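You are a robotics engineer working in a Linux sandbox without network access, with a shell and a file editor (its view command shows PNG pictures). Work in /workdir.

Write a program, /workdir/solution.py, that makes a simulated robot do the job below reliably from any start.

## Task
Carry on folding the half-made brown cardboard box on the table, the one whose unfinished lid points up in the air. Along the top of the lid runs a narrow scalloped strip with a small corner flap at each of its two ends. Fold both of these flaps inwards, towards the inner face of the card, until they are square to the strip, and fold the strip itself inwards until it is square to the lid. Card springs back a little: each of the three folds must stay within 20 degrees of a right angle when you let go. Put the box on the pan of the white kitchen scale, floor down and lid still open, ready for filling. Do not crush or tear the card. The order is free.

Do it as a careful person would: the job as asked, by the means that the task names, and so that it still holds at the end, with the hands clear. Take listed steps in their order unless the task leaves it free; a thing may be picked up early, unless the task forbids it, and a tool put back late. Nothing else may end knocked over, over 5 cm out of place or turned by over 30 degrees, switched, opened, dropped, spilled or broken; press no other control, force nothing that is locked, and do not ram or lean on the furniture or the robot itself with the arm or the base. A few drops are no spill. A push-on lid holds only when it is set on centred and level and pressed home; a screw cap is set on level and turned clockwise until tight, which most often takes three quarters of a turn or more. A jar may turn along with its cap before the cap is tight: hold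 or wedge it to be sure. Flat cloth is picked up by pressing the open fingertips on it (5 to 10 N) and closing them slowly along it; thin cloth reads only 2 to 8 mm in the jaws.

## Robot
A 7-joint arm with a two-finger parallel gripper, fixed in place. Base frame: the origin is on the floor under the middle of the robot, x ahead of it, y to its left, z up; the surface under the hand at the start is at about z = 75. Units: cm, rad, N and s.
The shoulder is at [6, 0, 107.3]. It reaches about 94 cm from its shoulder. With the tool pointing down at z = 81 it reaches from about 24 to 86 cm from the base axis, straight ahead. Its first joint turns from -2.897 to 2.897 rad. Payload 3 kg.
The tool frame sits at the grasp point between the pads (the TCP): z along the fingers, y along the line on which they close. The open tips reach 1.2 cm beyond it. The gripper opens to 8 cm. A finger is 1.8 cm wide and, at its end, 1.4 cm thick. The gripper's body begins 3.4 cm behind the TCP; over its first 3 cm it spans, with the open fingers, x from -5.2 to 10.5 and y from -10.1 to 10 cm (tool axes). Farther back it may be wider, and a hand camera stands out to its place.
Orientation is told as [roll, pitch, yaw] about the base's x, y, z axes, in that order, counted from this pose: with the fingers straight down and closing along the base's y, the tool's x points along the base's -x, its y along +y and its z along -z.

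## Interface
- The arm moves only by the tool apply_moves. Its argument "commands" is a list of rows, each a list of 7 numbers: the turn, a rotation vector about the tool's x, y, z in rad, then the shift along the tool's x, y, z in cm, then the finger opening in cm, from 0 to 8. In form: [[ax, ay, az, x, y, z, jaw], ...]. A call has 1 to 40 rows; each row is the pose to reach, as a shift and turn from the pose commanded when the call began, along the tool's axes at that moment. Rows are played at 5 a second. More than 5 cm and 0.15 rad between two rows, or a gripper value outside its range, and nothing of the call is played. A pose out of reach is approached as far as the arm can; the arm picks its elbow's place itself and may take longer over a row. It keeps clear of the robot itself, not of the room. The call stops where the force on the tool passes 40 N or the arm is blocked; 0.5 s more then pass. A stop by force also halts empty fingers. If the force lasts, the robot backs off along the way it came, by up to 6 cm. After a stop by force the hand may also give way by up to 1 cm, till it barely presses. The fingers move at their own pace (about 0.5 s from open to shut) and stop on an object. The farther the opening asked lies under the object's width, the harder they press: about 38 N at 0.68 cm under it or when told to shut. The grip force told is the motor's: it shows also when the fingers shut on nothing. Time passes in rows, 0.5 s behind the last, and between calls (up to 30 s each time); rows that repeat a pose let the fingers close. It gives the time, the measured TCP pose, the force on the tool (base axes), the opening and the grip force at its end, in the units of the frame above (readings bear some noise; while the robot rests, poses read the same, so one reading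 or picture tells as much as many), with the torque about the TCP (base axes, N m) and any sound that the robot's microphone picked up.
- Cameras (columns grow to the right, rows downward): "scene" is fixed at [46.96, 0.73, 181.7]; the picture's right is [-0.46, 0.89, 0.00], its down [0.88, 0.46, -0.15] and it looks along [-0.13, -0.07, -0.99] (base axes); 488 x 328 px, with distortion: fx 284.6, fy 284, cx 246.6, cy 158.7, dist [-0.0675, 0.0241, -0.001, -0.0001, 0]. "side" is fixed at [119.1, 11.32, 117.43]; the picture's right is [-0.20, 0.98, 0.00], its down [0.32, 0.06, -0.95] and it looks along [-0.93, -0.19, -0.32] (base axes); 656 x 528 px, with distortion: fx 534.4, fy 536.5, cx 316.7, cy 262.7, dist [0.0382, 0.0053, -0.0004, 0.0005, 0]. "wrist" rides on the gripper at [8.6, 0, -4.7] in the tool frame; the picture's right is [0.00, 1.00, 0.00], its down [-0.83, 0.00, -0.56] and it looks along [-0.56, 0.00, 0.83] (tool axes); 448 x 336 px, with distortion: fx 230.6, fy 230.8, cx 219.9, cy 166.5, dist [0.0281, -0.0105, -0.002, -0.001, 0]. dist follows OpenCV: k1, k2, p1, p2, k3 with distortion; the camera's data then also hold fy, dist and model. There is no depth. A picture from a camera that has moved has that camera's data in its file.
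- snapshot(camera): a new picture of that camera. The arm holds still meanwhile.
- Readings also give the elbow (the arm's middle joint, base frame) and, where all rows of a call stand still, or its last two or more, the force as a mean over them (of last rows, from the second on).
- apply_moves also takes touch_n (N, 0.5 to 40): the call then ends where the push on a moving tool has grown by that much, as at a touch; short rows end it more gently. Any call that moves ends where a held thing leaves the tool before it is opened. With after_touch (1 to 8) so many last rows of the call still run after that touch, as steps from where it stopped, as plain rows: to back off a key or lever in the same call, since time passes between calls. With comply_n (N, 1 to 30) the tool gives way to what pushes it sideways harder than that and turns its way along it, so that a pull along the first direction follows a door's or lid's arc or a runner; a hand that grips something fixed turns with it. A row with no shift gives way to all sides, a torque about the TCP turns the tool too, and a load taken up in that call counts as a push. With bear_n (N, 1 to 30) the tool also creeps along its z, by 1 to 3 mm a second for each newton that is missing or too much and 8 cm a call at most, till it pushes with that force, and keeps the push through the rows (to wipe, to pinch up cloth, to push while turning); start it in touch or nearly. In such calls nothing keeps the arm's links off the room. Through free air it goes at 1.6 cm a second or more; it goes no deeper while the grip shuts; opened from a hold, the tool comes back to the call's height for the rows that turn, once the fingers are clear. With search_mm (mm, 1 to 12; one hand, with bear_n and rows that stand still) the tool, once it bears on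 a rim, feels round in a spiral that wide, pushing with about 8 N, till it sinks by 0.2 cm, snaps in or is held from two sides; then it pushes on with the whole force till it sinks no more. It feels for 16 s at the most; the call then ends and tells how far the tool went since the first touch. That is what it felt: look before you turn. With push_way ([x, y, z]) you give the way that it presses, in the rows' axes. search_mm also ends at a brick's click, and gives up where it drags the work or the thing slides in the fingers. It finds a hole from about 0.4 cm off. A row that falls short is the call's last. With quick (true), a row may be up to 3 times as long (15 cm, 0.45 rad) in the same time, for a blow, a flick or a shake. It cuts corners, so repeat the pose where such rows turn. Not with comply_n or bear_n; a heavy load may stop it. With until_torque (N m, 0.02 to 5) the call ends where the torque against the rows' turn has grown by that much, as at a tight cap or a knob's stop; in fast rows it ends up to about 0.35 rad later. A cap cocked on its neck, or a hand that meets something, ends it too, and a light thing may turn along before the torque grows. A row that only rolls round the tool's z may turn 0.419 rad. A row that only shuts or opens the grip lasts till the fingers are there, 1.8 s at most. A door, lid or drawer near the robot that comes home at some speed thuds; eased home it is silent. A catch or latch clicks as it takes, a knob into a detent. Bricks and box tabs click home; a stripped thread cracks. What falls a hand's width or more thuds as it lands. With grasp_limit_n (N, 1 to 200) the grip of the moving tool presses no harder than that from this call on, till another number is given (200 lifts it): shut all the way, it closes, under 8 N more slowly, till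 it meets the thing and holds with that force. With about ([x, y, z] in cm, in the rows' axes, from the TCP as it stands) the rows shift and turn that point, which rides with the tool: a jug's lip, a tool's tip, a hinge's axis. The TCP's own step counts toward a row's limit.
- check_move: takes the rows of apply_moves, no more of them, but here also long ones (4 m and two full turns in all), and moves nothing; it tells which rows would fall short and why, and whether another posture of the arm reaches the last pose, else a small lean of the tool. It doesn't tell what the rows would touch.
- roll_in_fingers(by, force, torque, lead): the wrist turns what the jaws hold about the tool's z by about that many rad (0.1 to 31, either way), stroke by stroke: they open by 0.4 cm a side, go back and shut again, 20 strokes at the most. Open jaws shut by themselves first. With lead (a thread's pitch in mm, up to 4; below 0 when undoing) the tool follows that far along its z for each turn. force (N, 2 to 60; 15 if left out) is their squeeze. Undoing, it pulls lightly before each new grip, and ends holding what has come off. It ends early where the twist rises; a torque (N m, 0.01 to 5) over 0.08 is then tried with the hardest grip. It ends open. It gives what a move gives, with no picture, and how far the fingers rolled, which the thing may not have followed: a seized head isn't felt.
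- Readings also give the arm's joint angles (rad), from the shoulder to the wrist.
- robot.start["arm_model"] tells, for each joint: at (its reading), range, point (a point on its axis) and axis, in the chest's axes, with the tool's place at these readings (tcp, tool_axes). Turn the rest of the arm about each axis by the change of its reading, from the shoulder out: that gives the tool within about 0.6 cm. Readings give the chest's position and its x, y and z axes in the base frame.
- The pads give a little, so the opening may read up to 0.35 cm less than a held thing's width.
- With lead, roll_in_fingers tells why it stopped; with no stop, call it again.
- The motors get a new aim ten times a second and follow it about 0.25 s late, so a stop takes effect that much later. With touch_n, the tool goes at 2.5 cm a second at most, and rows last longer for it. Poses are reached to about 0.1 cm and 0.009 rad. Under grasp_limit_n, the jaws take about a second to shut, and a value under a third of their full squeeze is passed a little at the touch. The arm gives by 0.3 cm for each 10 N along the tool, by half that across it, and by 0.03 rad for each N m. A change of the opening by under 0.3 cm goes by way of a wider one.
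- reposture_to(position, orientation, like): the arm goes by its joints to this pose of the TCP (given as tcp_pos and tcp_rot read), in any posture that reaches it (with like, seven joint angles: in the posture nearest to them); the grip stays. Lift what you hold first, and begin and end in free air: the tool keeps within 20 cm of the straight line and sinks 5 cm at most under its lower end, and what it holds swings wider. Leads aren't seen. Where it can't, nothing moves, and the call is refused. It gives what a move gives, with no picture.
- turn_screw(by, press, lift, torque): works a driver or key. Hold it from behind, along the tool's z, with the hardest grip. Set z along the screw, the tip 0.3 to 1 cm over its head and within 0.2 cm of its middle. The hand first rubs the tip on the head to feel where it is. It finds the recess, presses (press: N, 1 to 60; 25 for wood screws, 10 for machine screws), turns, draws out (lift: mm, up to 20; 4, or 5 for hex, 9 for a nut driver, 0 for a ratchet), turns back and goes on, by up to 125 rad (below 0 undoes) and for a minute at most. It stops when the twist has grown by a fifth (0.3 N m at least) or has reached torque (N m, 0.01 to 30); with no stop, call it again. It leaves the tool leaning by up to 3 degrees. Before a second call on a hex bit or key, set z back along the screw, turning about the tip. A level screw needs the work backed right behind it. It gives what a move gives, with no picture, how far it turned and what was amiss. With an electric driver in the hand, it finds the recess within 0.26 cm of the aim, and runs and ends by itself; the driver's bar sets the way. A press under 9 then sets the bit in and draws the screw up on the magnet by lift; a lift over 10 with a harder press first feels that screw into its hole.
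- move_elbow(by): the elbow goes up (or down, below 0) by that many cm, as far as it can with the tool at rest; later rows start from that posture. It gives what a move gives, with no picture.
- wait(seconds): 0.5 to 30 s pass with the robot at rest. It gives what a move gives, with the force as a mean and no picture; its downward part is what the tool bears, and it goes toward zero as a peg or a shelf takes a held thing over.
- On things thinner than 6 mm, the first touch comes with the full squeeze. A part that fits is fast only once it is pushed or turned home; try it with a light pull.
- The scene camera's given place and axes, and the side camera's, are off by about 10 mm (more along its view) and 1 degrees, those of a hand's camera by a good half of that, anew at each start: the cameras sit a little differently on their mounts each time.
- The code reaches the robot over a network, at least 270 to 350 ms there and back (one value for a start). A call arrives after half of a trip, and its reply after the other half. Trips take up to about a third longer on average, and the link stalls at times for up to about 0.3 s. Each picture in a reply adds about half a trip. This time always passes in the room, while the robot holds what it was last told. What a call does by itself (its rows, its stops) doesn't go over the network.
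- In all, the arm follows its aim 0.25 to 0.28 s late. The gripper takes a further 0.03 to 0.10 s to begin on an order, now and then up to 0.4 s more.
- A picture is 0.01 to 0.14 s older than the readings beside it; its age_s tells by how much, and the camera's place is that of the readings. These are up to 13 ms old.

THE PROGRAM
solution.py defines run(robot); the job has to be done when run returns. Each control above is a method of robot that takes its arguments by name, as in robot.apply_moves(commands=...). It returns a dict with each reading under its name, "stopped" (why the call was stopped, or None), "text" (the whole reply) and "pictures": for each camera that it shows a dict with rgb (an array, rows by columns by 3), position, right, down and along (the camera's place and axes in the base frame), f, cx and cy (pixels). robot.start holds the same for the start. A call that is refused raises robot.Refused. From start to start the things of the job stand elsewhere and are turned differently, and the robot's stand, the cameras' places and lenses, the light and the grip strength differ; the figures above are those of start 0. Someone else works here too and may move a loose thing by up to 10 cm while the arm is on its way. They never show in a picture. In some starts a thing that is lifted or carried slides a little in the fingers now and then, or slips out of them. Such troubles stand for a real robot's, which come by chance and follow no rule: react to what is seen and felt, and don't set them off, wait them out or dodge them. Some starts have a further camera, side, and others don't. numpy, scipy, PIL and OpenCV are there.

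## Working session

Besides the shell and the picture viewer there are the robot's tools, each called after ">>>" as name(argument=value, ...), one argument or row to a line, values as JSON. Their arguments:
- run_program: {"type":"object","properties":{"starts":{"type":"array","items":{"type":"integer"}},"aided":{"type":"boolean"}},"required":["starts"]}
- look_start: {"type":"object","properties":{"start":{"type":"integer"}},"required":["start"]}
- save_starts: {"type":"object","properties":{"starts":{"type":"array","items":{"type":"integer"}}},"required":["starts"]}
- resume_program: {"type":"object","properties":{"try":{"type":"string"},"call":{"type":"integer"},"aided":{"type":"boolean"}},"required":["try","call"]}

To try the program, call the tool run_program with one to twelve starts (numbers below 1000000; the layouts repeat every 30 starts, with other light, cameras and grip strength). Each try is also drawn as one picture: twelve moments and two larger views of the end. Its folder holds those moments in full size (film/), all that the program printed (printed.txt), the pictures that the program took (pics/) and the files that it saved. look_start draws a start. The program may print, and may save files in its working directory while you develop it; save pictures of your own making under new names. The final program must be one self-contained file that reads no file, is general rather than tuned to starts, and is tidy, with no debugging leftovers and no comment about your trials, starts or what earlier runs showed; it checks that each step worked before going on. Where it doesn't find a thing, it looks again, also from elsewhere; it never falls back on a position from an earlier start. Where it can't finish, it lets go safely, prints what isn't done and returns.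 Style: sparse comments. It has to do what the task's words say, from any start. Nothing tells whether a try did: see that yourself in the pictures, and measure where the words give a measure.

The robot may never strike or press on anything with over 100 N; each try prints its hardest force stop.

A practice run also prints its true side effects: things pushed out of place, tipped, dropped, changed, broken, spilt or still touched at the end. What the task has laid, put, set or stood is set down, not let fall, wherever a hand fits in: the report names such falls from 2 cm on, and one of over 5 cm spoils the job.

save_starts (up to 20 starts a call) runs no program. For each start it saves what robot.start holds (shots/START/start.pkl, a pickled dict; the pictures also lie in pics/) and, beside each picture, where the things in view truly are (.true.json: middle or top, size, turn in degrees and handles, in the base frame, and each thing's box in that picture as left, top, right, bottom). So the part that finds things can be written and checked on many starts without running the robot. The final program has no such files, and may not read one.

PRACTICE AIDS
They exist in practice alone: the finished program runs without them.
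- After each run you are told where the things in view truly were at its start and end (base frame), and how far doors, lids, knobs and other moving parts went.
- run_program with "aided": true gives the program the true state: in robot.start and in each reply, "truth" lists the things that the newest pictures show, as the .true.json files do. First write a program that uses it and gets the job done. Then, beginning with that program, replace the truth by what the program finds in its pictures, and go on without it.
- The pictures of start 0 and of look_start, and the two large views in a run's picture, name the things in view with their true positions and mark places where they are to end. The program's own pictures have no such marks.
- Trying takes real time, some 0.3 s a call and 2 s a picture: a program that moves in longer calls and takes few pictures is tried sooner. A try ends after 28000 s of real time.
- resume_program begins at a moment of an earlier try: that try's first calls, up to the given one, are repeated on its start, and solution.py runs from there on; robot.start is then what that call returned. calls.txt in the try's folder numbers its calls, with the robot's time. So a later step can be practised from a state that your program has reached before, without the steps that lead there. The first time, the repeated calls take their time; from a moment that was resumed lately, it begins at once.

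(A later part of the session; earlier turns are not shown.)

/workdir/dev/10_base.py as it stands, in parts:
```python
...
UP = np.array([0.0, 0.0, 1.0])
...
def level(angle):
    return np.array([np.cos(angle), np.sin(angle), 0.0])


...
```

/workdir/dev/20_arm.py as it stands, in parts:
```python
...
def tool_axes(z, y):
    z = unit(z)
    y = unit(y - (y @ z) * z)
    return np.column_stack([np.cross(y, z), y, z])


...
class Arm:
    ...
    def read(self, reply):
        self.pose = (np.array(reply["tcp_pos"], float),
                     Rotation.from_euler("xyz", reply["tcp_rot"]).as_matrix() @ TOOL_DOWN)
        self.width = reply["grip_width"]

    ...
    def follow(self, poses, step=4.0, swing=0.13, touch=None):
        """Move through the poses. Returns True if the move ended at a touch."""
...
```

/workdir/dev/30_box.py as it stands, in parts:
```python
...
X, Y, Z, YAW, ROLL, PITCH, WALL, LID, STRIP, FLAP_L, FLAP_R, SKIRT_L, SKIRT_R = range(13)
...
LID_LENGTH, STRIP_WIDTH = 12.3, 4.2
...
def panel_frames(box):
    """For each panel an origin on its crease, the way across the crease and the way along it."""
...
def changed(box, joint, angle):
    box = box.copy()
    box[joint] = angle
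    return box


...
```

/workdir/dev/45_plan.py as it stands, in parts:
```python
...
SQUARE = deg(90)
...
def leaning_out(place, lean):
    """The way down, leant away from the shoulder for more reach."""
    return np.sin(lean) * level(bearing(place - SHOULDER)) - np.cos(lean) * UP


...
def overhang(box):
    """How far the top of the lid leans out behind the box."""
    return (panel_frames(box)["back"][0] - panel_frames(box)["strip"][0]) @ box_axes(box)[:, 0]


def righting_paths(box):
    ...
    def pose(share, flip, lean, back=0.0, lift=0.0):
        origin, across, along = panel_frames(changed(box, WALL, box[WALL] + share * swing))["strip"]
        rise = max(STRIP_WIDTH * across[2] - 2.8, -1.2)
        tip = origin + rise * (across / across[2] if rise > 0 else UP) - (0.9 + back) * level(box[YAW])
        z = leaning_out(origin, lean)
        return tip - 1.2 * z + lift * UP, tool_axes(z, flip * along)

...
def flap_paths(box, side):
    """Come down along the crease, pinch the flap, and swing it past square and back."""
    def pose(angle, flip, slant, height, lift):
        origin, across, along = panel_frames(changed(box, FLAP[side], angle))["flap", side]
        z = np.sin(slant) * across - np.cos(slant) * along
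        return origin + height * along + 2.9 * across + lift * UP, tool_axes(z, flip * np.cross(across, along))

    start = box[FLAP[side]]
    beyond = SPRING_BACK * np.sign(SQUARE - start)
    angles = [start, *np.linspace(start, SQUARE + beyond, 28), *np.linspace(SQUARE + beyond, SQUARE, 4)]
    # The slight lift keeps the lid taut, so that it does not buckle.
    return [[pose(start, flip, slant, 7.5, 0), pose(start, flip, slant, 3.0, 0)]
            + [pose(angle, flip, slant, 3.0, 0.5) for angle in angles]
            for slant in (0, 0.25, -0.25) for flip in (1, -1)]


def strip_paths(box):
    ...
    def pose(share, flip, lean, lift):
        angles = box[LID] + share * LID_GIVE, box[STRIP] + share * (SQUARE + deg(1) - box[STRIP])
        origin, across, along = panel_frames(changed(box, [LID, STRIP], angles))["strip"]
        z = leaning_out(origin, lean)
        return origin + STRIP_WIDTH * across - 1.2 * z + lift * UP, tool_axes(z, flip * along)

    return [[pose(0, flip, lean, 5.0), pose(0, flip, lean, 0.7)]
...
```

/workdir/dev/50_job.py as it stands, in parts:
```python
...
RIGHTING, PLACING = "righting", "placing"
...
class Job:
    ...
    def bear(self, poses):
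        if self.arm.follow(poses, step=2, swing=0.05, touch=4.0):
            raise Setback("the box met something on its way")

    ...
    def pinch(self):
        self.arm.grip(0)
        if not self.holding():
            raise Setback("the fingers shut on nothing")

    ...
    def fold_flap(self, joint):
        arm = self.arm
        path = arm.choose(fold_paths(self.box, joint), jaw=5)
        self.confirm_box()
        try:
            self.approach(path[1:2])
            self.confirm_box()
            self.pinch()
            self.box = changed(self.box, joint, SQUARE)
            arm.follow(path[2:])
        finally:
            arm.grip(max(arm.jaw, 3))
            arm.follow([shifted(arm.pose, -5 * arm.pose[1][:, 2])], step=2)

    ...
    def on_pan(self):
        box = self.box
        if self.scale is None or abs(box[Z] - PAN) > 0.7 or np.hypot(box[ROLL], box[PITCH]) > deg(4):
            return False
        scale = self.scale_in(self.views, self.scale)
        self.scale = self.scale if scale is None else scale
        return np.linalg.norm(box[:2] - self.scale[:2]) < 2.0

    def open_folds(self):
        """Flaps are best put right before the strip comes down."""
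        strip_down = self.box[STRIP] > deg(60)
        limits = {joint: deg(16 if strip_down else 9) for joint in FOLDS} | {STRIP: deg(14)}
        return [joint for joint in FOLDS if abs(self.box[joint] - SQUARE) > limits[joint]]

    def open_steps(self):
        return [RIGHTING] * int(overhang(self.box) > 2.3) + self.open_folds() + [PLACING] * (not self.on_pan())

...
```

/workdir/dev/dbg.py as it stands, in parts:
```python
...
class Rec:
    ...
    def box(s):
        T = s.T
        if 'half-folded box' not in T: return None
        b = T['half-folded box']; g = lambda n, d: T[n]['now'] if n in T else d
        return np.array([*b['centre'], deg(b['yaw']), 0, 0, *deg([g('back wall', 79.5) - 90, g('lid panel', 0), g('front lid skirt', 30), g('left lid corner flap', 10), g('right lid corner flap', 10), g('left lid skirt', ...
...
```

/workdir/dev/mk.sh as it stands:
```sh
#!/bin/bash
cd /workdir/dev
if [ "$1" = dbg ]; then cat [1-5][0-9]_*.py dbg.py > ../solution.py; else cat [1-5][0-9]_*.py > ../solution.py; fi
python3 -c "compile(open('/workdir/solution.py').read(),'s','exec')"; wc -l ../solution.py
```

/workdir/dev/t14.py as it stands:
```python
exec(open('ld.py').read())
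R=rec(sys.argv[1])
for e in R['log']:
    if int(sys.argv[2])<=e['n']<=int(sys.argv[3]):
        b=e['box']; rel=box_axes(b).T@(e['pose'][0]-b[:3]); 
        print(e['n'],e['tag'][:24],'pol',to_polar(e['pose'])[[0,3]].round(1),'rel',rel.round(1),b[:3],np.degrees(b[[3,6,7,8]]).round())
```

```bash
cd /workdir/dev && python3 - <<'E'
import re
p=open('45_plan.py').read()
p=p.replace("rise = max(STRIP_WIDTH * across[2] - 2.8, -1.2)","rise = max(STRIP_WIDTH * across[2] - 3.6 + 9 * lean, -1.2)")
p=p.replace('''    angles = [start, *np.linspace(start, SQUARE + beyond, 28), *np.linspace(SQUARE + beyond, SQUARE, 4)]
    # The slight lift keeps the lid taut, so that it does not buckle.
    return [[pose(start, flip, slant, 7.5, 0), pose(start, flip, slant, 3.0, 0)]
            + [pose(angle, flip, slant, 3.0, 0.5) for angle in angles]
''','''    angles = [start, *np.linspace(start, SQUARE + beyond, 28), *np.linspace(SQUARE + beyond, SQUARE, 4), SQUARE, SQUARE]
    # The slight lift keeps the lid taut, so that it does not buckle.
    lifts = [0.5] * 31 + [0.4, 0.25, 0.1, 0.0]
    return [[pose(start, flip, slant, 7.5, 0), pose(start, flip, slant, 3.0, 0)]
            + [pose(angle, flip, slant, 3.0, lift) for angle, lift in zip(angles, lifts)]
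''')
p=p.replace('''        origin, across, along = panel_frames(changed(box, [LID, STRIP], angles))["strip"]
        z = leaning_out(origin, lean)
        return origin + STRIP_WIDTH * across - 1.2 * z + lift * UP, tool_axes(z, flip * along)
''','''        origin, across, _ = panel_frames(changed(box, [LID, STRIP], angles))["strip"]
        z, ahead = leaning_out(origin, lean), level(box[YAW])
        return origin + STRIP_WIDTH * across - 0.25 * ahead - 1.2 * z + lift * UP, tool_axes(z, flip * ahead)
''')
open('45_plan.py','w').write(p)
j=open('50_job.py').read()
j=j.replace('''            self.pinch()
            self.bear(carry)
''','''            self.pinch()
            arm.follow(carry[:1], step=0.5)
            self.bear(carry[1:])
''')
j=j.replace('''        return [RIGHTING] * int(overhang(self.box) > 2.3) + self.open_folds() + [PLACING] * (not self.on_pan())''',
'''        steps = self.open_folds() + [PLACING] * (not self.on_pan())
        return [RIGHTING] * int(overhang(self.box) > (2.0 if steps == [PLACING] else 2.9)) + steps''')
open('50_job.py','w').write(j)
E
./mk.sh dbg
```

```text
1098 ../solution.py
```

>>> run_program(
  starts=[2,25,12],
  aided=true,
)

```text
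start 2: the program ran to its end; ended at 574 s after 156 calls; force stops 0; side effects: half box was dropped, not set down; half-folded box was let fall 5 cm into its place; picture: runs/034_start2/film.png
truly, at the start (base frame, cm): right lid corner flap middle [46.0, -31.5, 95.9], turned to 10.0 degrees (shut 90.0, open 0.0); left lid corner flap middle [66.1, -36.5, 95.9], turned to 10.0 degrees (shut 90.0, open 0.0); front lid skirt middle [55.9, -34.3, 96.0], turned to 30.0 degrees (shut 90.0, open 0.0); half-folded box middle [58.1, -25.8, 75.0], turned 76.0 degrees; kitchen scale pan top [74.5, 15.0, 76.8], turned -90.0 degrees; lid right locking tongue middle [45.5, -32.1, 92.2], turned to -0.0 degrees (shut 11.0, open 0.0); right lid skirt middle [45.9, -31.3, 87.5], turned to -0.0 degrees (shut 90.0, open 0.0); lid panel middle [56.0, -34.0, 88.0], turned to -0.0 degrees (shut 90.0, open 0.0); lid left locking tongue middle [66.2, -37.3, 92.2], turned to -0.0 degrees (shut 11.0, open 0.0); front right locking tongue middle [51.7, -20.6, 79.6], turned to 25.0 degrees (shut 25.0, open 0.0); front right corner flap middle [51.3, -20.9, 78.5], turned to 90.0 degrees (shut 90.0, open 0.0); front wall middle [59.6, -20.0, 78.5], turned to 90.0 degrees (shut 90.0, open 0.0); right wall middle [50.3, -23.9, 78.3], turned to 90.0 degrees (shut 90.0, open 0.0); back right locking tongue middle [49.5, -27.3, 79.4], turned to -0.0 degrees (shut 25.0, open 0.0); left lid skirt middle [66.3, -36.4, 87.5], turned to -0.0 degrees (shut 90.0, open 0.0); back right corner flap middle [49.7, -27.8, 78.8], turned to 93.0 degrees (shut 90.0, open 0.0)
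truly, at the end (base frame, cm): right lid corner flap middle [63.2, -18.2, 80.7], turned to 90.0 degrees (shut 90.0, open 0.0); left lid corner flap middle [61.9, -34.6, 80.7], turned to 90.0 degrees (shut 90.0, open 0.0); front lid skirt middle [61.8, -26.3, 82.7], turned to -19.8 degrees (shut 90.0, open 0.0); kitchen scale pan top [74.5, 15.0, 76.8], turned -90.0 degrees; lid panel middle [53.6, -25.7, 82.0], turned to 89.0 degrees (shut 90.0, open 0.0); lid right locking tongue middle [58.7, -15.4, 82.0], turned to 0.0 degrees (shut 11.0, open 0.0); right lid skirt middle [54.0, -15.2, 82.0], turned to 1.0 degrees (shut 90.0, open 0.0); back right locking tongue middle [50.5, -17.4, 79.4], turned to -0.0 degrees (shut 25.0, open 0.0); front right corner flap middle [57.0, -18.1, 78.5], turned to 90.0 degrees (shut 90.0, open 0.0); lid left locking tongue middle [57.0, -36.6, 82.0], turned to 0.0 degrees (shut 11.0, open 0.0); front wall middle [59.3, -26.2, 78.5], turned to 90.0 degrees (shut 90.0, open 0.0); left lid skirt middle [52.3, -36.2, 82.0], turned to 1.1 degrees (shut 90.0, open 0.0); right wall middle [54.0, -17.7, 78.3], turned to 90.0 degrees (shut 90.0, open 0.0)
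truly, parts that move: right lid corner flap turns from 90 (shut) to 0 (open) degrees: 10 at the start, 9 to 90.8 on the way, 90 at the end; left lid corner flap turns from 90 (shut) to 0 (open) degrees: 10 at the start, 9.6 to 90.2 on the way, 90 at the end; front lid skirt turns from 90 (shut) to 0 (open) degrees: 30 at the start, -38.2 to 30.2 on the way, -19.8 at the end; lid right locking tongue turns from 11 (shut) to 0 (open) degrees: -0 at the start, -0 to 0.1 on the way, 0 at the end; right lid skirt turns from 90 (shut) to 0 (open) degrees: -0 at the start, -0 to 1 on the way, 1 at the end; lid panel turns from 90 (shut) to 0 (open) degrees: -0 at the start, -0 to 89 on the way, 89 at the end; lid left locking tongue turns from 11 (shut) to 0 (open) degrees: -0 at the start, -0 to 0.1 on the way, 0 at the end; front right locking tongue turns from 25 (shut) to 0 (open) degrees: 25 at the start, 25 to 25 on the way, 25 at the end
S 6 -10 0 30 11 10 err 0.1 1 m 0.84
S 21 -4 3 30 10 9 err 0.1 1 m 0.73
S 39 -5 2 30 10 91 err 0.1 0 m 0.74
S 57 -5 3 29 89 90 err 0.1 1 m 0.75
  # moved 66 apply_moves t 195.7 [ 55.1 -24.5  81.3  74.5  15.   76.8] -> [ 53.3 -25.7  75.   74.5  15.   76.8] tcp [56.6, -23.83, 110.04]
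Stopping, as the box can't be made out.
Not done: folding the strip square.
Not done: putting the box on the scale's pan.

start 25: the program ran to its end; ended at 488 s after 142 calls; force stops 0; side effects: half box was dropped, not set down; half-folded box was let fall 5 cm into its place; picture: runs/034_start25/film.png
truly, at the start (base frame, cm): right lid corner flap middle [45.3, 43.8, 95.9], turned to 10.0 degrees (shut 90.0, open 0.0); left lid corner flap middle [25.0, 47.5, 95.9], turned to 10.0 degrees (shut 90.0, open 0.0); front lid skirt middle [35.2, 46.0, 96.0], turned to 30.0 degrees (shut 90.0, open 0.0); half-folded box middle [33.6, 37.3, 75.0], turned -100.0 degrees; kitchen scale pan top [39.9, 67.3, 76.8], turned -45.0 degrees; lid left locking tongue middle [24.8, 48.3, 92.2], turned to -0.0 degrees (shut 11.0, open 0.0); lid right locking tongue middle [45.7, 44.5, 92.2], turned to -0.0 degrees (shut 11.0, open 0.0); lid panel middle [35.1, 45.6, 88.0], turned to -0.0 degrees (shut 90.0, open 0.0); left lid skirt middle [24.8, 47.4, 87.5], turned to -0.0 degrees (shut 90.0, open 0.0); right lid skirt middle [45.5, 43.6, 87.5], turned to -0.0 degrees (shut 90.0, open 0.0); front left locking tongue middle [25.7, 35.2, 79.6], turned to 25.0 degrees (shut 25.0, open 0.0); front right locking tongue middle [40.4, 32.6, 79.6], turned to 25.0 degrees (shut 25.0, open 0.0); front wall middle [32.6, 31.4, 78.5], turned to 90.0 degrees (shut 90.0, open 0.0); front left corner flap middle [25.4, 35.7, 78.5], turned to 90.0 degrees (shut 90.0, open 0.0); front right corner flap middle [40.8, 32.9, 78.5], turned to 90.0 degrees (shut 90.0, open 0.0); back right locking tongue middle [42.1, 39.4, 79.4], turned to -0.0 degrees (shut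 25.0, open 0.0)
truly, at the end (base frame, cm): right lid corner flap middle [49.3, 44.8, 79.9], turned to 89.3 degrees (shut 90.0, open 0.0); left lid corner flap middle [35.6, 35.8, 79.9], turned to 90.7 degrees (shut 90.0, open 0.0); front lid skirt middle [42.3, 40.5, 82.0], turned to -17.6 degrees (shut 90.0, open 0.0); kitchen scale pan top [39.9, 67.3, 76.8], turned -45.0 degrees; lid panel middle [37.8, 47.3, 83.0], turned to 89.0 degrees (shut 90.0, open 0.0); left lid skirt middle [28.8, 41.9, 83.0], turned to 0.7 degrees (shut 90.0, open 0.0); lid left locking tongue middle [31.3, 37.9, 82.1], turned to 0.2 degrees (shut 11.0, open 0.0); right lid skirt middle [46.4, 53.5, 83.0], turned to 0.8 degrees (shut 90.0, open 0.0); back wall middle [34.1, 53.0, 80.8], turned to 91.3 degrees (shut 90.0, open 0.0); lid right locking tongue middle [49.0, 49.6, 82.1], turned to 0.1 degrees (shut 11.0, open 0.0); front wall middle [40.5, 43.2, 78.4], turned to 90.0 degrees (shut 90.0, open 0.0); kitchen scale tare button middle [36.5, 56.0, 76.9], slid to -0.0 (shut 0.0, open 0.2); kitchen scale middle [38.7, 66.0, 75.9], turned -45.0 degrees
truly, parts that move: right lid corner flap turns from 90 (shut) to 0 (open) degrees: 10 at the start, 9.1 to 90 on the way, 89.3 at the end; left lid corner flap turns from 90 (shut) to 0 (open) degrees: 10 at the start, 10 to 91.2 on the way, 90.7 at the end; front lid skirt turns from 90 (shut) to 0 (open) degrees: 30 at the start, -37.6 to 30.7 on the way, -17.6 at the end; lid left locking tongue turns from 11 (shut) to 0 (open) degrees: -0 at the start, -0 to 0.2 on the way, 0.2 at the end; lid right locking tongue turns from 11 (shut) to 0 (open) degrees: -0 at the start, -0 to 0.1 on the way, 0.1 at the end; lid panel turns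 from 90 (shut) to 0 (open) degrees: -0 at the start, -0 to 89 on the way, 89 at the end; left lid skirt turns from 90 (shut) to 0 (open) degrees: -0 at the start, -0 to 0.7 on the way, 0.7 at the end; right lid skirt turns from 90 (shut) to 0 (open) degrees: -0 at the start, -0.1 to 0.8 on the way, 0.8 at the end
S 6 -10 -1 30 11 9 err 0.1 1 m 0.82
S 21 -6 5 29 11 9 err 0.2 1 m 0.86
S 39 -5 3 31 11 88 err 0.1 2 m 0.85
S 57 -6 2 30 90 88 err 0.2 2 m 0.88
  # moved 66 apply_moves t 163.0 [37.1 46.8 81.6 39.9 67.3 76.8] -> [36.9 48.7 76.2 39.9 67.3 76.8] tcp [38.58, 44.77, 110.18]
Stopping, as the box can't be made out.
Not done: folding the strip square.
Not done: putting the box on the scale's pan.

start 12: the program ran to its end; ended at 308 s after 118 calls; force stops 0; side effects: none; picture: runs/034_start12/film.png
truly, at the start (base frame, cm): right lid corner flap middle [47.7, 17.7, 95.9], turned to 10.0 degrees (shut 90.0, open 0.0); left lid corner flap middle [67.2, 24.7, 95.9], turned to 10.0 degrees (shut 90.0, open 0.0); front lid skirt middle [57.5, 20.8, 96.0], turned to 30.0 degrees (shut 90.0, open 0.0); half-folded box middle [54.6, 29.1, 75.0], turned 110.0 degrees; kitchen scale pan top [29.4, 50.6, 76.8], turned -45.0 degrees; kitchen scale middle [28.1, 49.4, 75.9], turned -45.0 degrees; kitchen scale tare button middle [26.0, 39.4, 76.9], slid to -0.0 (shut 0.0, open 0.2); lid right locking tongue middle [47.7, 16.9, 92.2], turned to -0.0 degrees (shut 11.0, open 0.0); front right locking tongue middle [46.4, 29.9, 79.6], turned to 25.0 degrees (shut 25.0, open 0.0); front right corner flap middle [46.2, 29.4, 78.5], turned to 90.0 degrees (shut 90.0, open 0.0); right lid skirt middle [47.5, 17.8, 87.5], turned to -0.0 degrees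 (shut 90.0, open 0.0); front wall middle [52.6, 34.8, 78.5], turned to 90.0 degrees (shut 90.0, open 0.0); right wall middle [47.1, 26.4, 78.3], turned to 90.0 degrees (shut 90.0, open 0.0); doughnut middle [52.1, 59.1, 76.9]; doughnut middle [43.0, 69.1, 77.0]; back right locking tongue middle [48.2, 23.2, 79.4], turned to -0.0 degrees (shut 25.0, open 0.0)
truly, at the end (base frame, cm): right lid corner flap middle [20.9, 53.3, 94.3], turned to 89.1 degrees (shut 90.0, open 0.0); left lid corner flap middle [32.6, 41.8, 94.3], turned to 90.7 degrees (shut 90.0, open 0.0); front lid skirt middle [26.5, 47.3, 96.4], turned to 81.6 degrees (shut 90.0, open 0.0); half-folded box middle [29.6, 50.4, 76.8], turned 45.0 degrees; kitchen scale pan top [29.4, 50.6, 76.8], turned -45.0 degrees; lid right locking tongue middle [17.5, 53.3, 94.3], turned to -0.0 degrees (shut 11.0, open 0.0); lid left locking tongue middle [32.6, 38.3, 94.3], turned to -0.0 degrees (shut 11.0, open 0.0); lid panel middle [25.1, 45.8, 90.0], turned to 3.0 degrees (shut 90.0, open 0.0); right lid skirt middle [17.6, 53.2, 89.5], turned to -0.1 degrees (shut 90.0, open 0.0); left lid skirt middle [32.6, 38.4, 89.5], turned to -0.1 degrees (shut 90.0, open 0.0); front right locking tongue middle [26.8, 58.2, 81.4], turned to 25.0 degrees (shut 25.0, open 0.0); front left locking tongue middle [37.4, 47.7, 81.4], turned to 25.0 degrees (shut 25.0, open 0.0); front wall middle [33.9, 54.7, 80.3], turned to 90.0 degrees (shut 90.0, open 0.0); back left locking tongue middle [32.9, 42.3, 81.2], turned to -0.0 degrees (shut 25.0, open 0.0); back wall middle [25.3, 46.0, 80.3], turned to 86.5 degrees (shut 90.0, open 0.0); front right corner flap middle [26.2, 58.1, 80.3], turned to 90.0 degrees (shut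 90.0, open 0.0)
truly, parts that move: right lid corner flap turns from 90 (shut) to 0 (open) degrees: 10 at the start, 8.6 to 89.7 on the way, 89.1 at the end; left lid corner flap turns from 90 (shut) to 0 (open) degrees: 10 at the start, 10 to 91.1 on the way, 90.7 at the end; front lid skirt turns from 90 (shut) to 0 (open) degrees: 30 at the start, 28.9 to 90.8 on the way, 81.6 at the end; kitchen scale tare button slides from 0 (shut) to 2 (open) mm: -0 at the start, -0 to -0 on the way, -0 at the end; lid right locking tongue turns from 11 (shut) to 0 (open) degrees: -0 at the start, -0 to -0 on the way, -0 at the end; front right locking tongue turns from 25 (shut) to 0 (open) degrees: 25 at the start, 25 to 25 on the way, 25 at the end; front right corner flap turns from 90 (shut) to 0 (open) degrees: 90 at the start, 90 to 90 on the way, 90 at the end; right lid skirt turns from 90 (shut) to 0 (open) degrees: -0 at the start, -0.1 to -0 on the way, -0.1 at the end
S 6 -11 0 29 10 9 err 0.1 1 m 0.78
S 21 -5 3 29 10 9 err 0.2 1 m 0.80
S 43 -6 3 29 10 88 err 0.2 1 m 0.80
S 61 -6 3 29 90 88 err 0.2 1 m 0.79
S 75 -8 5 83 89 85 err 0.2 5 m 0.83
  scale 81 0.1
  hover 92 True (1, [78.3, 78.6])
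  down 94 82.67
S 103 -17 -1 81 90 90 err 0.1 1 m 0.86
S 118 -4 3 81 89 80 err 0.1 10 m 0.88
Done: the three folds are square and the box stands on the scale.
```

```bash
cd /workdir/dev && cat exp.py; sed -n 55,70p ../runs/034_start2/calls.txt | cut -c1-220; python3 t14.py 034_start2 60 64
```

```text
def run(robot):
    r = Rec(robot); arm = Arm(r); arm.jaw = 8.0
    def show(tag):
        T = r.T; g = lambda k: T[k]['now'] if k in T and T[k]['n'] >= r.n else None
        b = r.box(); A = box_axes(b)
        print(tag, r.o['t'], T['half-folded box']['foot_top_z'], 'wall', g('back wall'), *[g(k) for k in ('front wall', 'left wall', 'right wall')], 'tcp', (A.T @ (arm.pose[0] - b[:3])).round(1), r.o['finger_force'], r.o['grip_width'], r.o['wrist_force'][2])
    r.wait(seconds=.5); box = r.box()
    path = [p for p in (carry_path(box, standing(box, [29.4, 50.6, PAN], deg(45)), f) for f in (1, -1)) if np.linalg.norm(rotvec(p[0][1].T @ arm.pose[1])) < .1][0]
    arm.follow(path[2:5], step=1.5, touch=3)
    arm.grip(0); show('pinch')
    arm.follow([shifted(arm.pose, 3.3 * UP)], step=.7); show('plain up')
    arm.follow([shifted(arm.pose, -2.5 * UP)], step=.7); show('plain down')
    arm.follow([shifted(arm.pose, 2.5 * UP)], step=2, touch=4); show('touch up')
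    arm.follow([shifted(arm.pose, -2.5 * UP)], step=2, touch=4); show('touch down')
    arm.follow([shifted(arm.pose, 2.5 * UP)], step=2, touch=4); show('touch up')
    for i in (6, 8, 10): arm.follow(path[i:i + 1], step=2, swing=.05, touch=4); show(('touch', i))
    for i in (12, 15): arm.follow(path[i:i + 1], step=.7, swing=.03); show(('plain', i))
55 153.7 s snapshot
56 157.9 s reposture_to
57 158.3 s snapshot
58 180.8 s reposture_to
59 181.9 s apply_moves
60 182.3 s check_move
61 182.7 s snapshot
62 188.1 s apply_moves
63 190.2 s apply_moves
64 191.5 s apply_moves
65 194.6 s reposture_to
66 195.7 s apply_moves
67 196.1 s snapshot
68 200.2 s reposture_to
69 200.6 s snapshot
70 204.5 s reposture_to
61 confirm_box<fold_strip<w pol [59.3  0.3] rel [-5.2  0.1 29.2] [ 58.  -25.9  75. ] [76. -5.  4. 30.]
```

View /workdir/runs/034_start2/film.png

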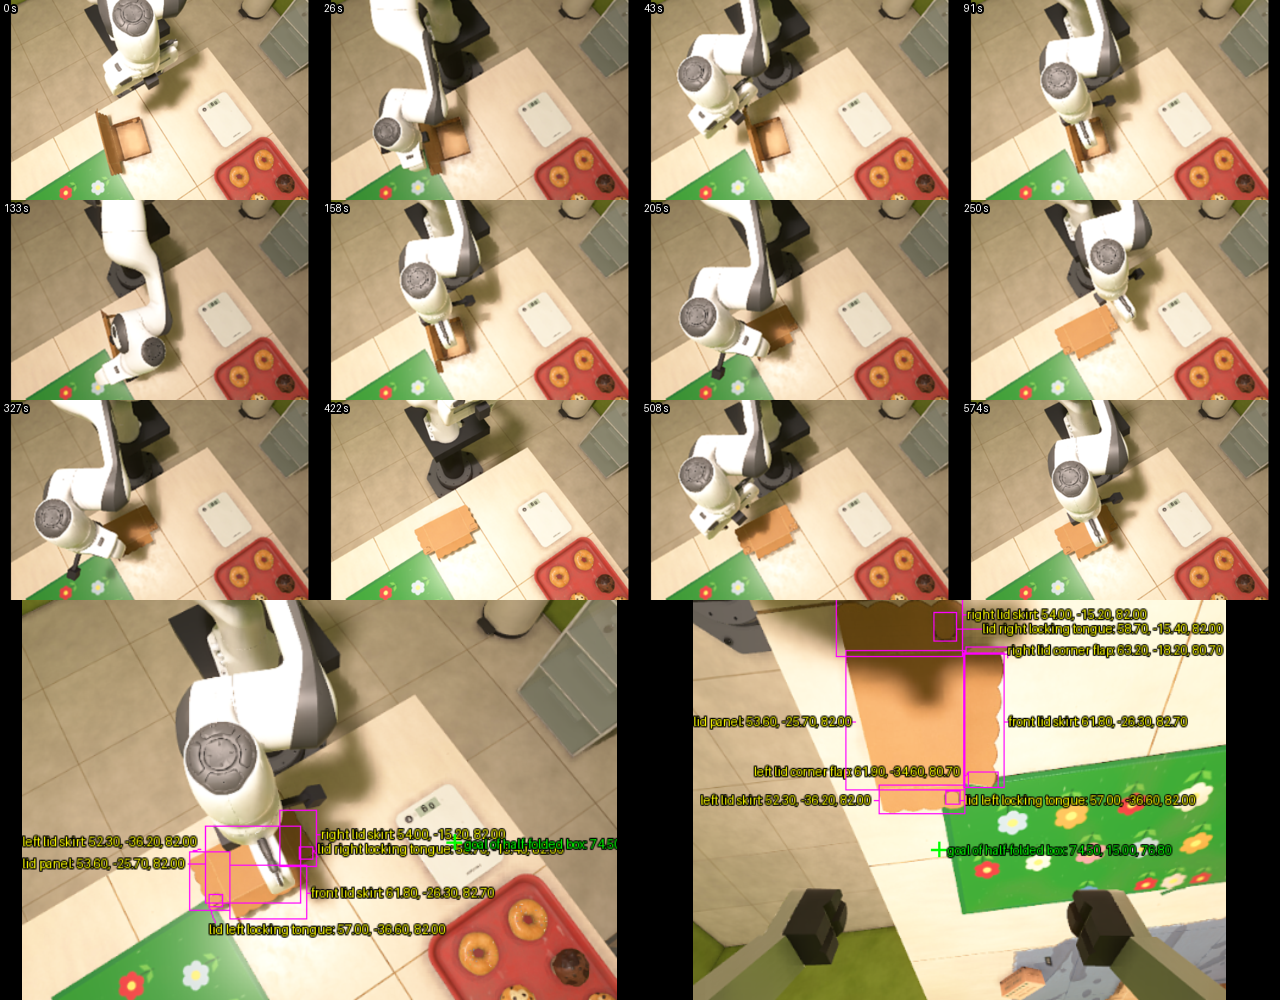

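```bash
cd /workdir/dev && python3 - <<'E'
p=open('45_plan.py').read()
p=p.replace('''        origin, across, _ = panel_frames(changed(box, [LID, STRIP], angles))["strip"]
        z, ahead = leaning_out(origin, lean), level(box[YAW])
        return origin + STRIP_WIDTH * across - 0.25 * ahead - 1.2 * z + lift * UP, tool_axes(z, flip * ahead)
''','''        origin, across, along = panel_frames(changed(box, [LID, STRIP], angles))["strip"]
        tip, z = origin + STRIP_WIDTH * across - 0.25 * level(box[YAW]), leaning_out(origin, lean)
        # Closing along the crease, the fingers can't catch the edge in the groove between them.
        return tip - 1.2 * z + lift * UP, tool_axes(z, flip * along)
''')
open('45_plan.py','w').write(p)
E
./mk.sh dbg
```

```text
1099 ../solution.py
```

>>> run_program(
  starts=[2,25,11,13],
  aided=true,
)

```text
start 2: the program ran to its end; ended at 777 s after 306 calls; force stops 0; side effects: none; picture: runs/035_start2/film.png
truly, at the start (base frame, cm): right lid corner flap middle [46.0, -31.5, 95.9], turned to 10.0 degrees (shut 90.0, open 0.0); left lid corner flap middle [66.1, -36.5, 95.9], turned to 10.0 degrees (shut 90.0, open 0.0); front lid skirt middle [55.9, -34.3, 96.0], turned to 30.0 degrees (shut 90.0, open 0.0); half-folded box middle [58.1, -25.8, 75.0], turned 76.0 degrees; kitchen scale pan top [74.5, 15.0, 76.8], turned -90.0 degrees; lid right locking tongue middle [45.5, -32.1, 92.2], turned to -0.0 degrees (shut 11.0, open 0.0); right lid skirt middle [45.9, -31.3, 87.5], turned to -0.0 degrees (shut 90.0, open 0.0); lid panel middle [56.0, -34.0, 88.0], turned to -0.0 degrees (shut 90.0, open 0.0); lid left locking tongue middle [66.2, -37.3, 92.2], turned to -0.0 degrees (shut 11.0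, open 0.0); front right locking tongue middle [51.7, -20.6, 79.6], turned to 25.0 degrees (shut 25.0, open 0.0); front right corner flap middle [51.3, -20.9, 78.5], turned to 90.0 degrees (shut 90.0, open 0.0); front wall middle [59.6, -20.0, 78.5], turned to 90.0 degrees (shut 90.0, open 0.0); right wall middle [50.3, -23.9, 78.3], turned to 90.0 degrees (shut 90.0, open 0.0); back right locking tongue middle [49.5, -27.3, 79.4], turned to -0.0 degrees (shut 25.0, open 0.0); left lid skirt middle [66.3, -36.4, 87.5], turned to -0.0 degrees (shut 90.0, open 0.0); back right corner flap middle [49.7, -27.8, 78.8], turned to 93.0 degrees (shut 90.0, open 0.0)
truly, at the end (base frame, cm): right lid corner flap middle [83.1, 5.1, 94.7], turned to 47.9 degrees (shut 90.0, open 0.0); left lid corner flap middle [82.9, 23.0, 94.2], turned to 90.1 degrees (shut 90.0, open 0.0); front lid skirt middle [83.8, 14.8, 96.2], turned to 80.9 degrees (shut 90.0, open 0.0); half-folded box middle [74.5, 14.8, 76.8], turned -180.0 degrees; kitchen scale pan top [74.5, 15.0, 76.8], turned -90.0 degrees; lid left locking tongue middle [85.3, 25.4, 93.6], turned to -0.0 degrees (shut 11.0, open 0.0); lid panel middle [84.3, 14.8, 89.4], turned to 5.1 degrees (shut 90.0, open 0.0); left lid skirt middle [84.2, 25.3, 89.0], turned to -0.0 degrees (shut 90.0, open 0.0); lid right locking tongue middle [85.3, 4.1, 93.6], turned to -0.0 degrees (shut 11.0, open 0.0); front left locking tongue middle [71.0, 22.2, 81.4], turned to 25.0 degrees (shut 25.0, open 0.0); right lid skirt middle [84.2, 4.2, 89.0], turned to -0.2 degrees (shut 90.0, open 0.0); front wall middle [68.5, 14.8, 80.3], turned to 90.0 degrees (shut 90.0, open 0.0); front left corner flap middle [71.4, 22.6, 80.3], turned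 to 90.3 degrees (shut 90.0, open 0.0); back left locking tongue middle [78.0, 22.7, 81.2], turned to 0.0 degrees (shut 25.0, open 0.0); front right locking tongue middle [71.0, 7.3, 81.4], turned to 25.0 degrees (shut 25.0, open 0.0); left wall middle [74.5, 22.7, 80.1], turned to 90.2 degrees (shut 90.0, open 0.0)
truly, parts that move: right lid corner flap turns from 90 (shut) to 0 (open) degrees: 10 at the start, 8.3 to 91.8 on the way, 47.9 at the end; left lid corner flap turns from 90 (shut) to 0 (open) degrees: 10 at the start, 10 to 90.5 on the way, 90.1 at the end; front lid skirt turns from 90 (shut) to 0 (open) degrees: 30 at the start, 27.7 to 91.2 on the way, 80.9 at the end; lid right locking tongue turns from 11 (shut) to 0 (open) degrees: -0 at the start, -0 to -0 on the way, -0 at the end; right lid skirt turns from 90 (shut) to 0 (open) degrees: -0 at the start, -0.4 to -0 on the way, -0.2 at the end; lid panel turns from 90 (shut) to 0 (open) degrees: -0 at the start, -0 to 19.9 on the way, 5.1 at the end; lid left locking tongue turns from 11 (shut) to 0 (open) degrees: -0 at the start, -0 to -0 on the way, -0 at the end; front right locking tongue turns from 25 (shut) to 0 (open) degrees: 25 at the start, 24.9 to 25 on the way, 25 at the end
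S 6 -10 0 30 11 10 err 0.1 1 m 0.84
S 21 -5 4 31 11 8 err 0.1 2 m 0.74
S 39 -9 2 28 10 91 err 0.1 0 m 0.74
S 57 -7 0 28 90 92 err 0.1 1 m 0.68
S 71 -11 3 83 83 90 err 0.1 7 m 0.82
S 86 -5 3 83 84 60 err 0.1 31 m 0.79
S 104 -8 2 79 84 90 err 0.1 6 m 0.85
S 119 -4 3 79 83 59 err 0.1 32 m 0.81
  pinch 130 0.01
Looking again, as the fingers shut on nothing.
S 140 -10 2 83 86 58 err 0.1 13 m 0.81
S 155 -4 3 82 84 59 err 0.1 12 m 0.79
S 177 -12 9 75 85 90 err 0.1 5 m 0.80
S 191 -13 11 83 85 50 err 0.1 40 m 0.70
  pinch 202 0.01
Looking again, as the fingers shut on nothing.
S 212 -19 5 81 90 47 err 0.2 0 m 0.81
S 227 -7 7 81 82 47 err 0.1 8 m 0.79
  scale 234 0.2
  # stopped 244 t 620.8 stopped in row 30: the held thing left the tool; the commanded pose is now the measured one w 0.0
Looking again, as a move was stopped: stopped in row 30: the held thing left the tool; the commanded pose is now the measured one.
S 253 -10 -3 81 88 48 err 0.9 2 m 0.68
  scale 259 0.2
Looking again, as the box is not where it was.
S 270 -19 5 82 89 47 err 0.0 1 m 0.81
  scale 276 0.2
  pinch 288 0.04
  hover 291 True (0, [78.3, 78.5])
  down 297 82.72
S 306 -19 3 81 89 47 err 0.0 1 m 0.84
Not done: folding the right corner flap square.

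start 25: the program ran to its end; ended at 343 s after 134 calls; force stops 0; side effects: none; picture: runs/035_start25/film.png
truly, at the start (base frame, cm): right lid corner flap middle [45.3, 43.8, 95.9], turned to 10.0 degrees (shut 90.0, open 0.0); left lid corner flap middle [25.0, 47.5, 95.9], turned to 10.0 degrees (shut 90.0, open 0.0); front lid skirt middle [35.2, 46.0, 96.0], turned to 30.0 degrees (shut 90.0, open 0.0); half-folded box middle [33.6, 37.3, 75.0], turned -100.0 degrees; kitchen scale pan top [39.9, 67.3, 76.8], turned -45.0 degrees; lid left locking tongue middle [24.8, 48.3, 92.2], turned to -0.0 degrees (shut 11.0, open 0.0); lid right locking tongue middle [45.7, 44.5, 92.2], turned to -0.0 degrees (shut 11.0, open 0.0); lid panel middle [35.1, 45.6, 88.0], turned to -0.0 degrees (shut 90.0, open 0.0); left lid skirt middle [24.8, 47.4, 87.5], turned to -0.0 degrees (shut 90.0, open 0.0); right lid skirt middle [45.5, 43.6, 87.5], turned to -0.0 degrees (shut 90.0, open 0.0); front left locking tongue middle [25.7, 35.2, 79.6], turned to 25.0 degrees (shut 25.0, open 0.0); front right locking tongue middle [40.4, 32.6, 79.6], turned to 25.0 degrees (shut 25.0, open 0.0); front wall middle [32.6, 31.4, 78.5], turned to 90.0 degrees (shut 90.0, open 0.0); front left corner flap middle [25.4, 35.7, 78.5], turned to 90.0 degrees (shut 90.0, open 0.0); front right corner flap middle [40.8, 32.9, 78.5], turned to 90.0 degrees (shut 90.0, open 0.0); back right locking tongue middle [42.1, 39.4, 79.4], turned to -0.0 degrees (shut 25.0, open 0.0)
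truly, at the end (base frame, cm): right lid corner flap middle [51.5, 67.3, 94.3], turned to 89.3 degrees (shut 90.0, open 0.0); left lid corner flap middle [39.9, 78.9, 94.3], turned to 89.9 degrees (shut 90.0, open 0.0); front lid skirt middle [46.4, 73.8, 96.3], turned to 81.3 degrees (shut 90.0, open 0.0); half-folded box middle [39.7, 67.1, 76.8], turned -135.0 degrees; kitchen scale pan top [39.9, 67.3, 76.8], turned -45.0 degrees; lid left locking tongue middle [39.9, 82.3, 93.6], turned to -0.0 degrees (shut 11.0, open 0.0); lid panel middle [46.5, 74.0, 89.5], turned to 0.2 degrees (shut 90.0, open 0.0); lid right locking tongue middle [54.9, 67.3, 93.6], turned to -0.0 degrees (shut 11.0, open 0.0); left lid skirt middle [39.0, 81.3, 89.0], turned to -0.1 degrees (shut 90.0, open 0.0); right lid skirt middle [53.9, 66.4, 89.0], turned to -0.1 degrees (shut 90.0, open 0.0); front left locking tongue middle [32.0, 69.9, 81.4], turned to 25.0 degrees (shut 25.0, open 0.0); front wall middle [35.5, 62.9, 80.3], turned to 90.0 degrees (shut 90.0, open 0.0); front right locking tongue middle [42.5, 59.4, 81.4], turned to 25.0 degrees (shut 25.0, open 0.0); front left corner flap middle [32.0, 70.5, 80.3], turned to 89.9 degrees (shut 90.0, open 0.0); left wall middle [34.1, 72.8, 80.1], turned to 90.0 degrees (shut 90.0, open 0.0); front right corner flap middle [43.1, 59.4, 80.3], turned to 89.9 degrees (shut 90.0, open 0.0)
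truly, parts that move: right lid corner flap turns from 90 (shut) to 0 (open) degrees: 10 at the start, 9.3 to 90.4 on the way, 89.3 at the end; left lid corner flap turns from 90 (shut) to 0 (open) degrees: 10 at the start, 10 to 90.7 on the way, 89.9 at the end; front lid skirt turns from 90 (shut) to 0 (open) degrees: 30 at the start, 26.7 to 91.3 on the way, 81.3 at the end; lid left locking tongue turns from 11 (shut) to 0 (open) degrees: -0 at the start, -0 to -0 on the way, -0 at the end; lid right locking tongue turns from 11 (shut) to 0 (open) degrees: -0 at the start, -0 to -0 on the way, -0 at the end; lid panel turns from 90 (shut) to 0 (open) degrees: -0 at the start, -0 to 11.6 on the way, 0.2 at the end; left lid skirt turns from 90 (shut) to 0 (open) degrees: -0 at the start, -0.1 to -0 on the way, -0.1 at the end; right lid skirt turns from 90 (shut) to 0 (open) degrees: -0 at the start, -0.1 to -0 on the way, -0.1 at the end
S 6 -10 -1 30 11 9 err 0.1 1 m 0.83
S 21 -5 4 30 10 9 err 0.1 1 m 0.84
S 39 -7 2 29 11 88 err 0.1 2 m 0.86
S 57 -6 1 28 90 88 err 0.1 2 m 0.88
S 71 -11 1 83 90 90 err 0.1 1 m 0.81
S 86 -3 2 83 90 82 err 0.1 8 m 0.85
  scale 92 0.3
  pinch 104 0.04
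  hover 107 True (1, [78.3, 78.6])
  down 113 82.5
S 122 -8 -8 71 89 89 err 0.8 10 m 0.71
S 128 -16 -1 71 95 88 err 0.1 11 m 0.82
S 134 -17 -1 72 89 89 err 0.1 10 m 0.82
Not done: folding the strip square.

start 11: the program ran to its end; ended at 500 s after 200 calls; force stops 0; side effects: none; picture: runs/035_start11/film.png
truly, at the start (base frame, cm): right lid corner flap middle [51.6, 9.9, 95.9], turned to 10.0 degrees (shut 90.0, open 0.0); left lid corner flap middle [68.1, 22.3, 95.9], turned to 10.0 degrees (shut 90.0, open 0.0); front lid skirt middle [60.1, 15.8, 96.0], turned to 30.0 degrees (shut 90.0, open 0.0); half-folded box middle [54.8, 22.8, 75.0], turned 127.0 degrees; kitchen scale pan top [43.3, 50.4, 76.8], turned -45.0 degrees; lid right locking tongue middle [51.8, 9.1, 92.2], turned to -0.0 degrees (shut 11.0, open 0.0); right lid skirt middle [51.3, 9.9, 87.5], turned to -0.0 degrees (shut 90.0, open 0.0); lid panel middle [59.8, 16.1, 88.0], turned to -0.0 degrees (shut 90.0, open 0.0); front right corner flap middle [46.7, 20.6, 78.5], turned to 90.0 degrees (shut 90.0, open 0.0); back right locking tongue middle [50.5, 15.2, 79.4], turned to -0.0 degrees (shut 25.0, open 0.0); right wall middle [48.4, 18.0, 78.3], turned to 90.0 degrees (shut 90.0, open 0.0); back right corner flap middle [51.0, 15.0, 78.8], turned to 93.0 degrees (shut 90.0, open 0.0); lid left locking tongue middle [68.8, 21.9, 92.2], turned to -0.0 degrees (shut 11.0, open 0.0); front wall middle [51.2, 27.6, 78.5], turned to 90.0 degrees (shut 90.0, open 0.0); left lid skirt middle [68.2, 22.5, 87.5], turned to -0.0 degrees (shut 90.0, open 0.0); back wall middle [58.8, 17.5, 78.5], turned to 79.5 degrees (shut 90.0, open 0.0)
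truly, at the end (base frame, cm): right lid corner flap middle [34.3, 53.1, 93.7], turned to 90.3 degrees (shut 90.0, open 0.0); left lid corner flap middle [46.0, 41.6, 93.7], turned to 89.9 degrees (shut 90.0, open 0.0); front lid skirt middle [40.1, 47.3, 95.9], turned to 81.7 degrees (shut 90.0, open 0.0); half-folded box middle [43.1, 50.4, 76.8], turned 46.0 degrees; kitchen scale pan top [43.3, 50.4, 76.8], turned -45.0 degrees; lid left locking tongue middle [46.0, 38.2, 94.0], turned to 0.0 degrees (shut 11.0, open 0.0); lid right locking tongue middle [30.9, 53.1, 94.0], turned to 0.0 degrees (shut 11.0, open 0.0); lid panel middle [38.1, 45.3, 89.7], turned to 22.1 degrees (shut 90.0, open 0.0); left lid skirt middle [45.6, 37.9, 89.2], turned to 0.2 degrees (shut 90.0, open 0.0); right lid skirt middle [30.6, 52.6, 89.2], turned to -0.0 degrees (shut 90.0, open 0.0); front left locking tongue middle [50.9, 47.7, 81.4], turned to 25.0 degrees (shut 25.0, open 0.0); back left locking tongue middle [46.4, 42.3, 81.2], turned to 0.0 degrees (shut 25.0, open 0.0); front right locking tongue middle [40.3, 58.1, 81.4], turned to 25.0 degrees (shut 25.0, open 0.0); back left corner flap middle [45.6, 41.9, 80.8], turned to 93.1 degrees (shut 90.0, open 0.0); front wall middle [47.3, 54.7, 80.3], turned to 90.0 degrees (shut 90.0, open 0.0); front left corner flap middle [50.9, 47.2, 80.3], turned to 90.8 degrees (shut 90.0, open 0.0)
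truly, parts that move: right lid corner flap turns from 90 (shut) to 0 (open) degrees: 10 at the start, 8 to 91 on the way, 90.3 at the end; left lid corner flap turns from 90 (shut) to 0 (open) degrees: 10 at the start, 9.7 to 91.4 on the way, 89.9 at the end; front lid skirt turns from 90 (shut) to 0 (open) degrees: 30 at the start, 29.6 to 91 on the way, 81.7 at the end; lid right locking tongue turns from 11 (shut) to 0 (open) degrees: -0 at the start, -0 to -0 on the way, 0 at the end; right lid skirt turns from 90 (shut) to 0 (open) degrees: -0 at the start, -0.2 to -0 on the way, -0 at the end; lid panel turns from 90 (shut) to 0 (open) degrees: -0 at the start, -0 to 26.3 on the way, 22.1 at the end; front right corner flap turns from 90 (shut) to 0 (open) degrees: 90 at the start, 89.3 to 91.3 on the way, 90.5 at the end; back right locking tongue turns from 25 (shut) to 0 (open) degrees: -0 at the start, -0 to -0 on the way, 0 at the end
S 6 -11 2 29 11 9 err 0.1 1 m 0.82
S 21 -5 3 30 10 8 err 0.1 2 m 0.76
  pinch 32 0.04
S 43 -6 3 30 10 90 err 0.2 1 m 0.75
S 61 -8 2 29 89 91 err 0.2 2 m 0.76
S 75 -14 1 83 89 91 err 0.2 2 m 0.81
S 90 -3 0 44 87 91 err 0.5 40 m 0.59
S 104 -13 16 85 72 67 err 0.2 24 m 0.82
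S 122 -12 9 83 79 46 err 0.3 28 m 0.77
S 140 -13 14 77 81 65 err 0.2 25 m 0.79
S 158 -15 18 75 87 89 err 0.2 3 m 0.81
S 172 -17 23 84 87 89 err 0.3 3 m 0.82
  scale 178 0.2
  hover 189 True (1, [78.4, 78.8])
  down 191 82.6
S 200 -15 20 82 88 90 err 0.2 2 m 0.83
Done: the three folds are square and the box stands on the scale.

start 13: the program ran to its end; ended at 438 s after 187 calls; force stops 0; side effects: none; picture: runs/035_start13/film.png
truly, at the start (base frame, cm): right lid corner flap middle [36.0, 28.7, 95.9], turned to 10.0 degrees (shut 90.0, open 0.0); left lid corner flap middle [41.9, 8.8, 95.9], turned to 10.0 degrees (shut 90.0, open 0.0); front lid skirt middle [38.6, 18.6, 96.0], turned to 30.0 degrees (shut 90.0, open 0.0); half-folded box middle [47.0, 21.1, 75.0], turned 17.0 degrees; kitchen scale pan top [29.3, 50.5, 76.8], turned -45.0 degrees; lid right locking tongue middle [35.2, 28.7, 92.2], turned to -0.0 degrees (shut 11.0, open 0.0); right lid skirt middle [36.1, 28.9, 87.5], turned to -0.0 degrees (shut 90.0, open 0.0); lid panel middle [39.0, 18.8, 88.0], turned to -0.0 degrees (shut 90.0, open 0.0); kitchen scale tare button middle [25.8, 39.2, 76.9], slid to -0.0 (shut 0.0, open 0.2); back right locking tongue middle [41.4, 27.8, 79.4], turned to -0.0 degrees (shut 25.0, open 0.0); back right corner flap middle [41.0, 27.4, 78.8], turned to 93.0 degrees (shut 90.0, open 0.0); lid left locking tongue middle [41.2, 8.3, 92.2], turned to -0.0 degrees (shut 11.0, open 0.0); kitchen scale middle [28.0, 49.2, 75.9], turned -45.0 degrees; right wall middle [44.8, 28.8, 78.3], turned to 90.0 degrees (shut 90.0, open 0.0); front right locking tongue middle [48.3, 29.3, 79.6], turned to 25.0 degrees (shut 25.0, open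 0.0); front right corner flap middle [47.7, 29.5, 78.5], turned to 90.0 degrees (shut 90.0, open 0.0)
truly, at the end (base frame, cm): right lid corner flap middle [18.7, 51.7, 93.9], turned to 90.4 degrees (shut 90.0, open 0.0); left lid corner flap middle [30.5, 40.3, 93.9], turned to 89.9 degrees (shut 90.0, open 0.0); front lid skirt middle [24.4, 45.8, 96.1], turned to 83.8 degrees (shut 90.0, open 0.0); half-folded box middle [28.3, 49.9, 76.8], turned 46.0 degrees; kitchen scale pan top [29.3, 50.5, 76.8], turned -45.0 degrees; lid right locking tongue middle [15.3, 51.6, 94.0], turned to 0.0 degrees (shut 11.0, open 0.0); lid left locking tongue middle [30.6, 36.9, 94.0], turned to 0.0 degrees (shut 11.0, open 0.0); lid panel middle [22.9, 44.3, 89.7], turned to 15.6 degrees (shut 90.0, open 0.0); right lid skirt middle [15.3, 51.6, 89.3], turned to 0.3 degrees (shut 90.0, open 0.0); left lid skirt middle [30.5, 37.0, 89.3], turned to 0.0 degrees (shut 90.0, open 0.0); front right locking tongue middle [25.4, 57.6, 81.4], turned to 25.0 degrees (shut 25.0, open 0.0); front left locking tongue middle [36.1, 47.3, 81.4], turned to 25.0 degrees (shut 25.0, open 0.0); front wall middle [32.5, 54.3, 80.3], turned to 90.0 degrees (shut 90.0, open 0.0); back right locking tongue middle [20.1, 53.0, 81.2], turned to -0.0 degrees (shut 25.0, open 0.0); back left locking tongue middle [31.7, 41.9, 81.2], turned to 0.0 degrees (shut 25.0, open 0.0); front right corner flap middle [24.8, 57.6, 80.3], turned to 89.6 degrees (shut 90.0, open 0.0)
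truly, parts that move: right lid corner flap turns from 90 (shut) to 0 (open) degrees: 10 at the start, 4.2 to 96.4 on the way, 90.4 at the end; left lid corner flap turns from 90 (shut) to 0 (open) degrees: 10 at the start, 10 to 90.5 on the way, 89.9 at the end; front lid skirt turns from 90 (shut) to 0 (open) degrees: 30 at the start, 30 to 91.3 on the way, 83.8 at the end; lid right locking tongue turns from 11 (shut) to 0 (open) degrees: -0 at the start, -0 to -0 on the way, 0 at the end; right lid skirt turns from 90 (shut) to 0 (open) degrees: -0 at the start, -0 to 0.4 on the way, 0.3 at the end; lid panel turns from 90 (shut) to 0 (open) degrees: -0 at the start, -0 to 23.4 on the way, 15.6 at the end; kitchen scale tare button slides from 0 (shut) to 2 (open) mm: -0 at the start, -0 to -0 on the way, -0 at the end; back right locking tongue turns from 25 (shut) to 0 (open) degrees: -0 at the start, -0 to -0 on the way, -0 at the end
S 6 -10 -1 29 11 11 err 0.2 1 m 0.87
S 21 -5 -1 60 5 3 err 0.1 30 m 0.57
S 39 -3 5 45 10 96 err 0.2 1 m 0.83
S 57 -8 3 43 89 94 err 0.2 1 m 0.84
S 71 -10 2 84 89 94 err 0.1 1 m 0.93
S 86 -4 3 84 89 70 err 0.1 24 m 0.84
S 104 -11 13 73 89 93 err 0.2 1 m 0.90
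S 118 -12 15 84 89 92 err 0.2 1 m 0.89
  scale 124 0.2
  hover 140 True (0, [78.6, 78.8])
  down 146 82.62
S 155 -13 13 82 67 79 err 0.1 23 m 0.86
S 173 -14 14 75 89 80 err 0.1 10 m 0.85
S 187 -15 14 85 89 80 err 0.1 10 m 0.86
Done: the three folds are square and the box stands on the scale.
```

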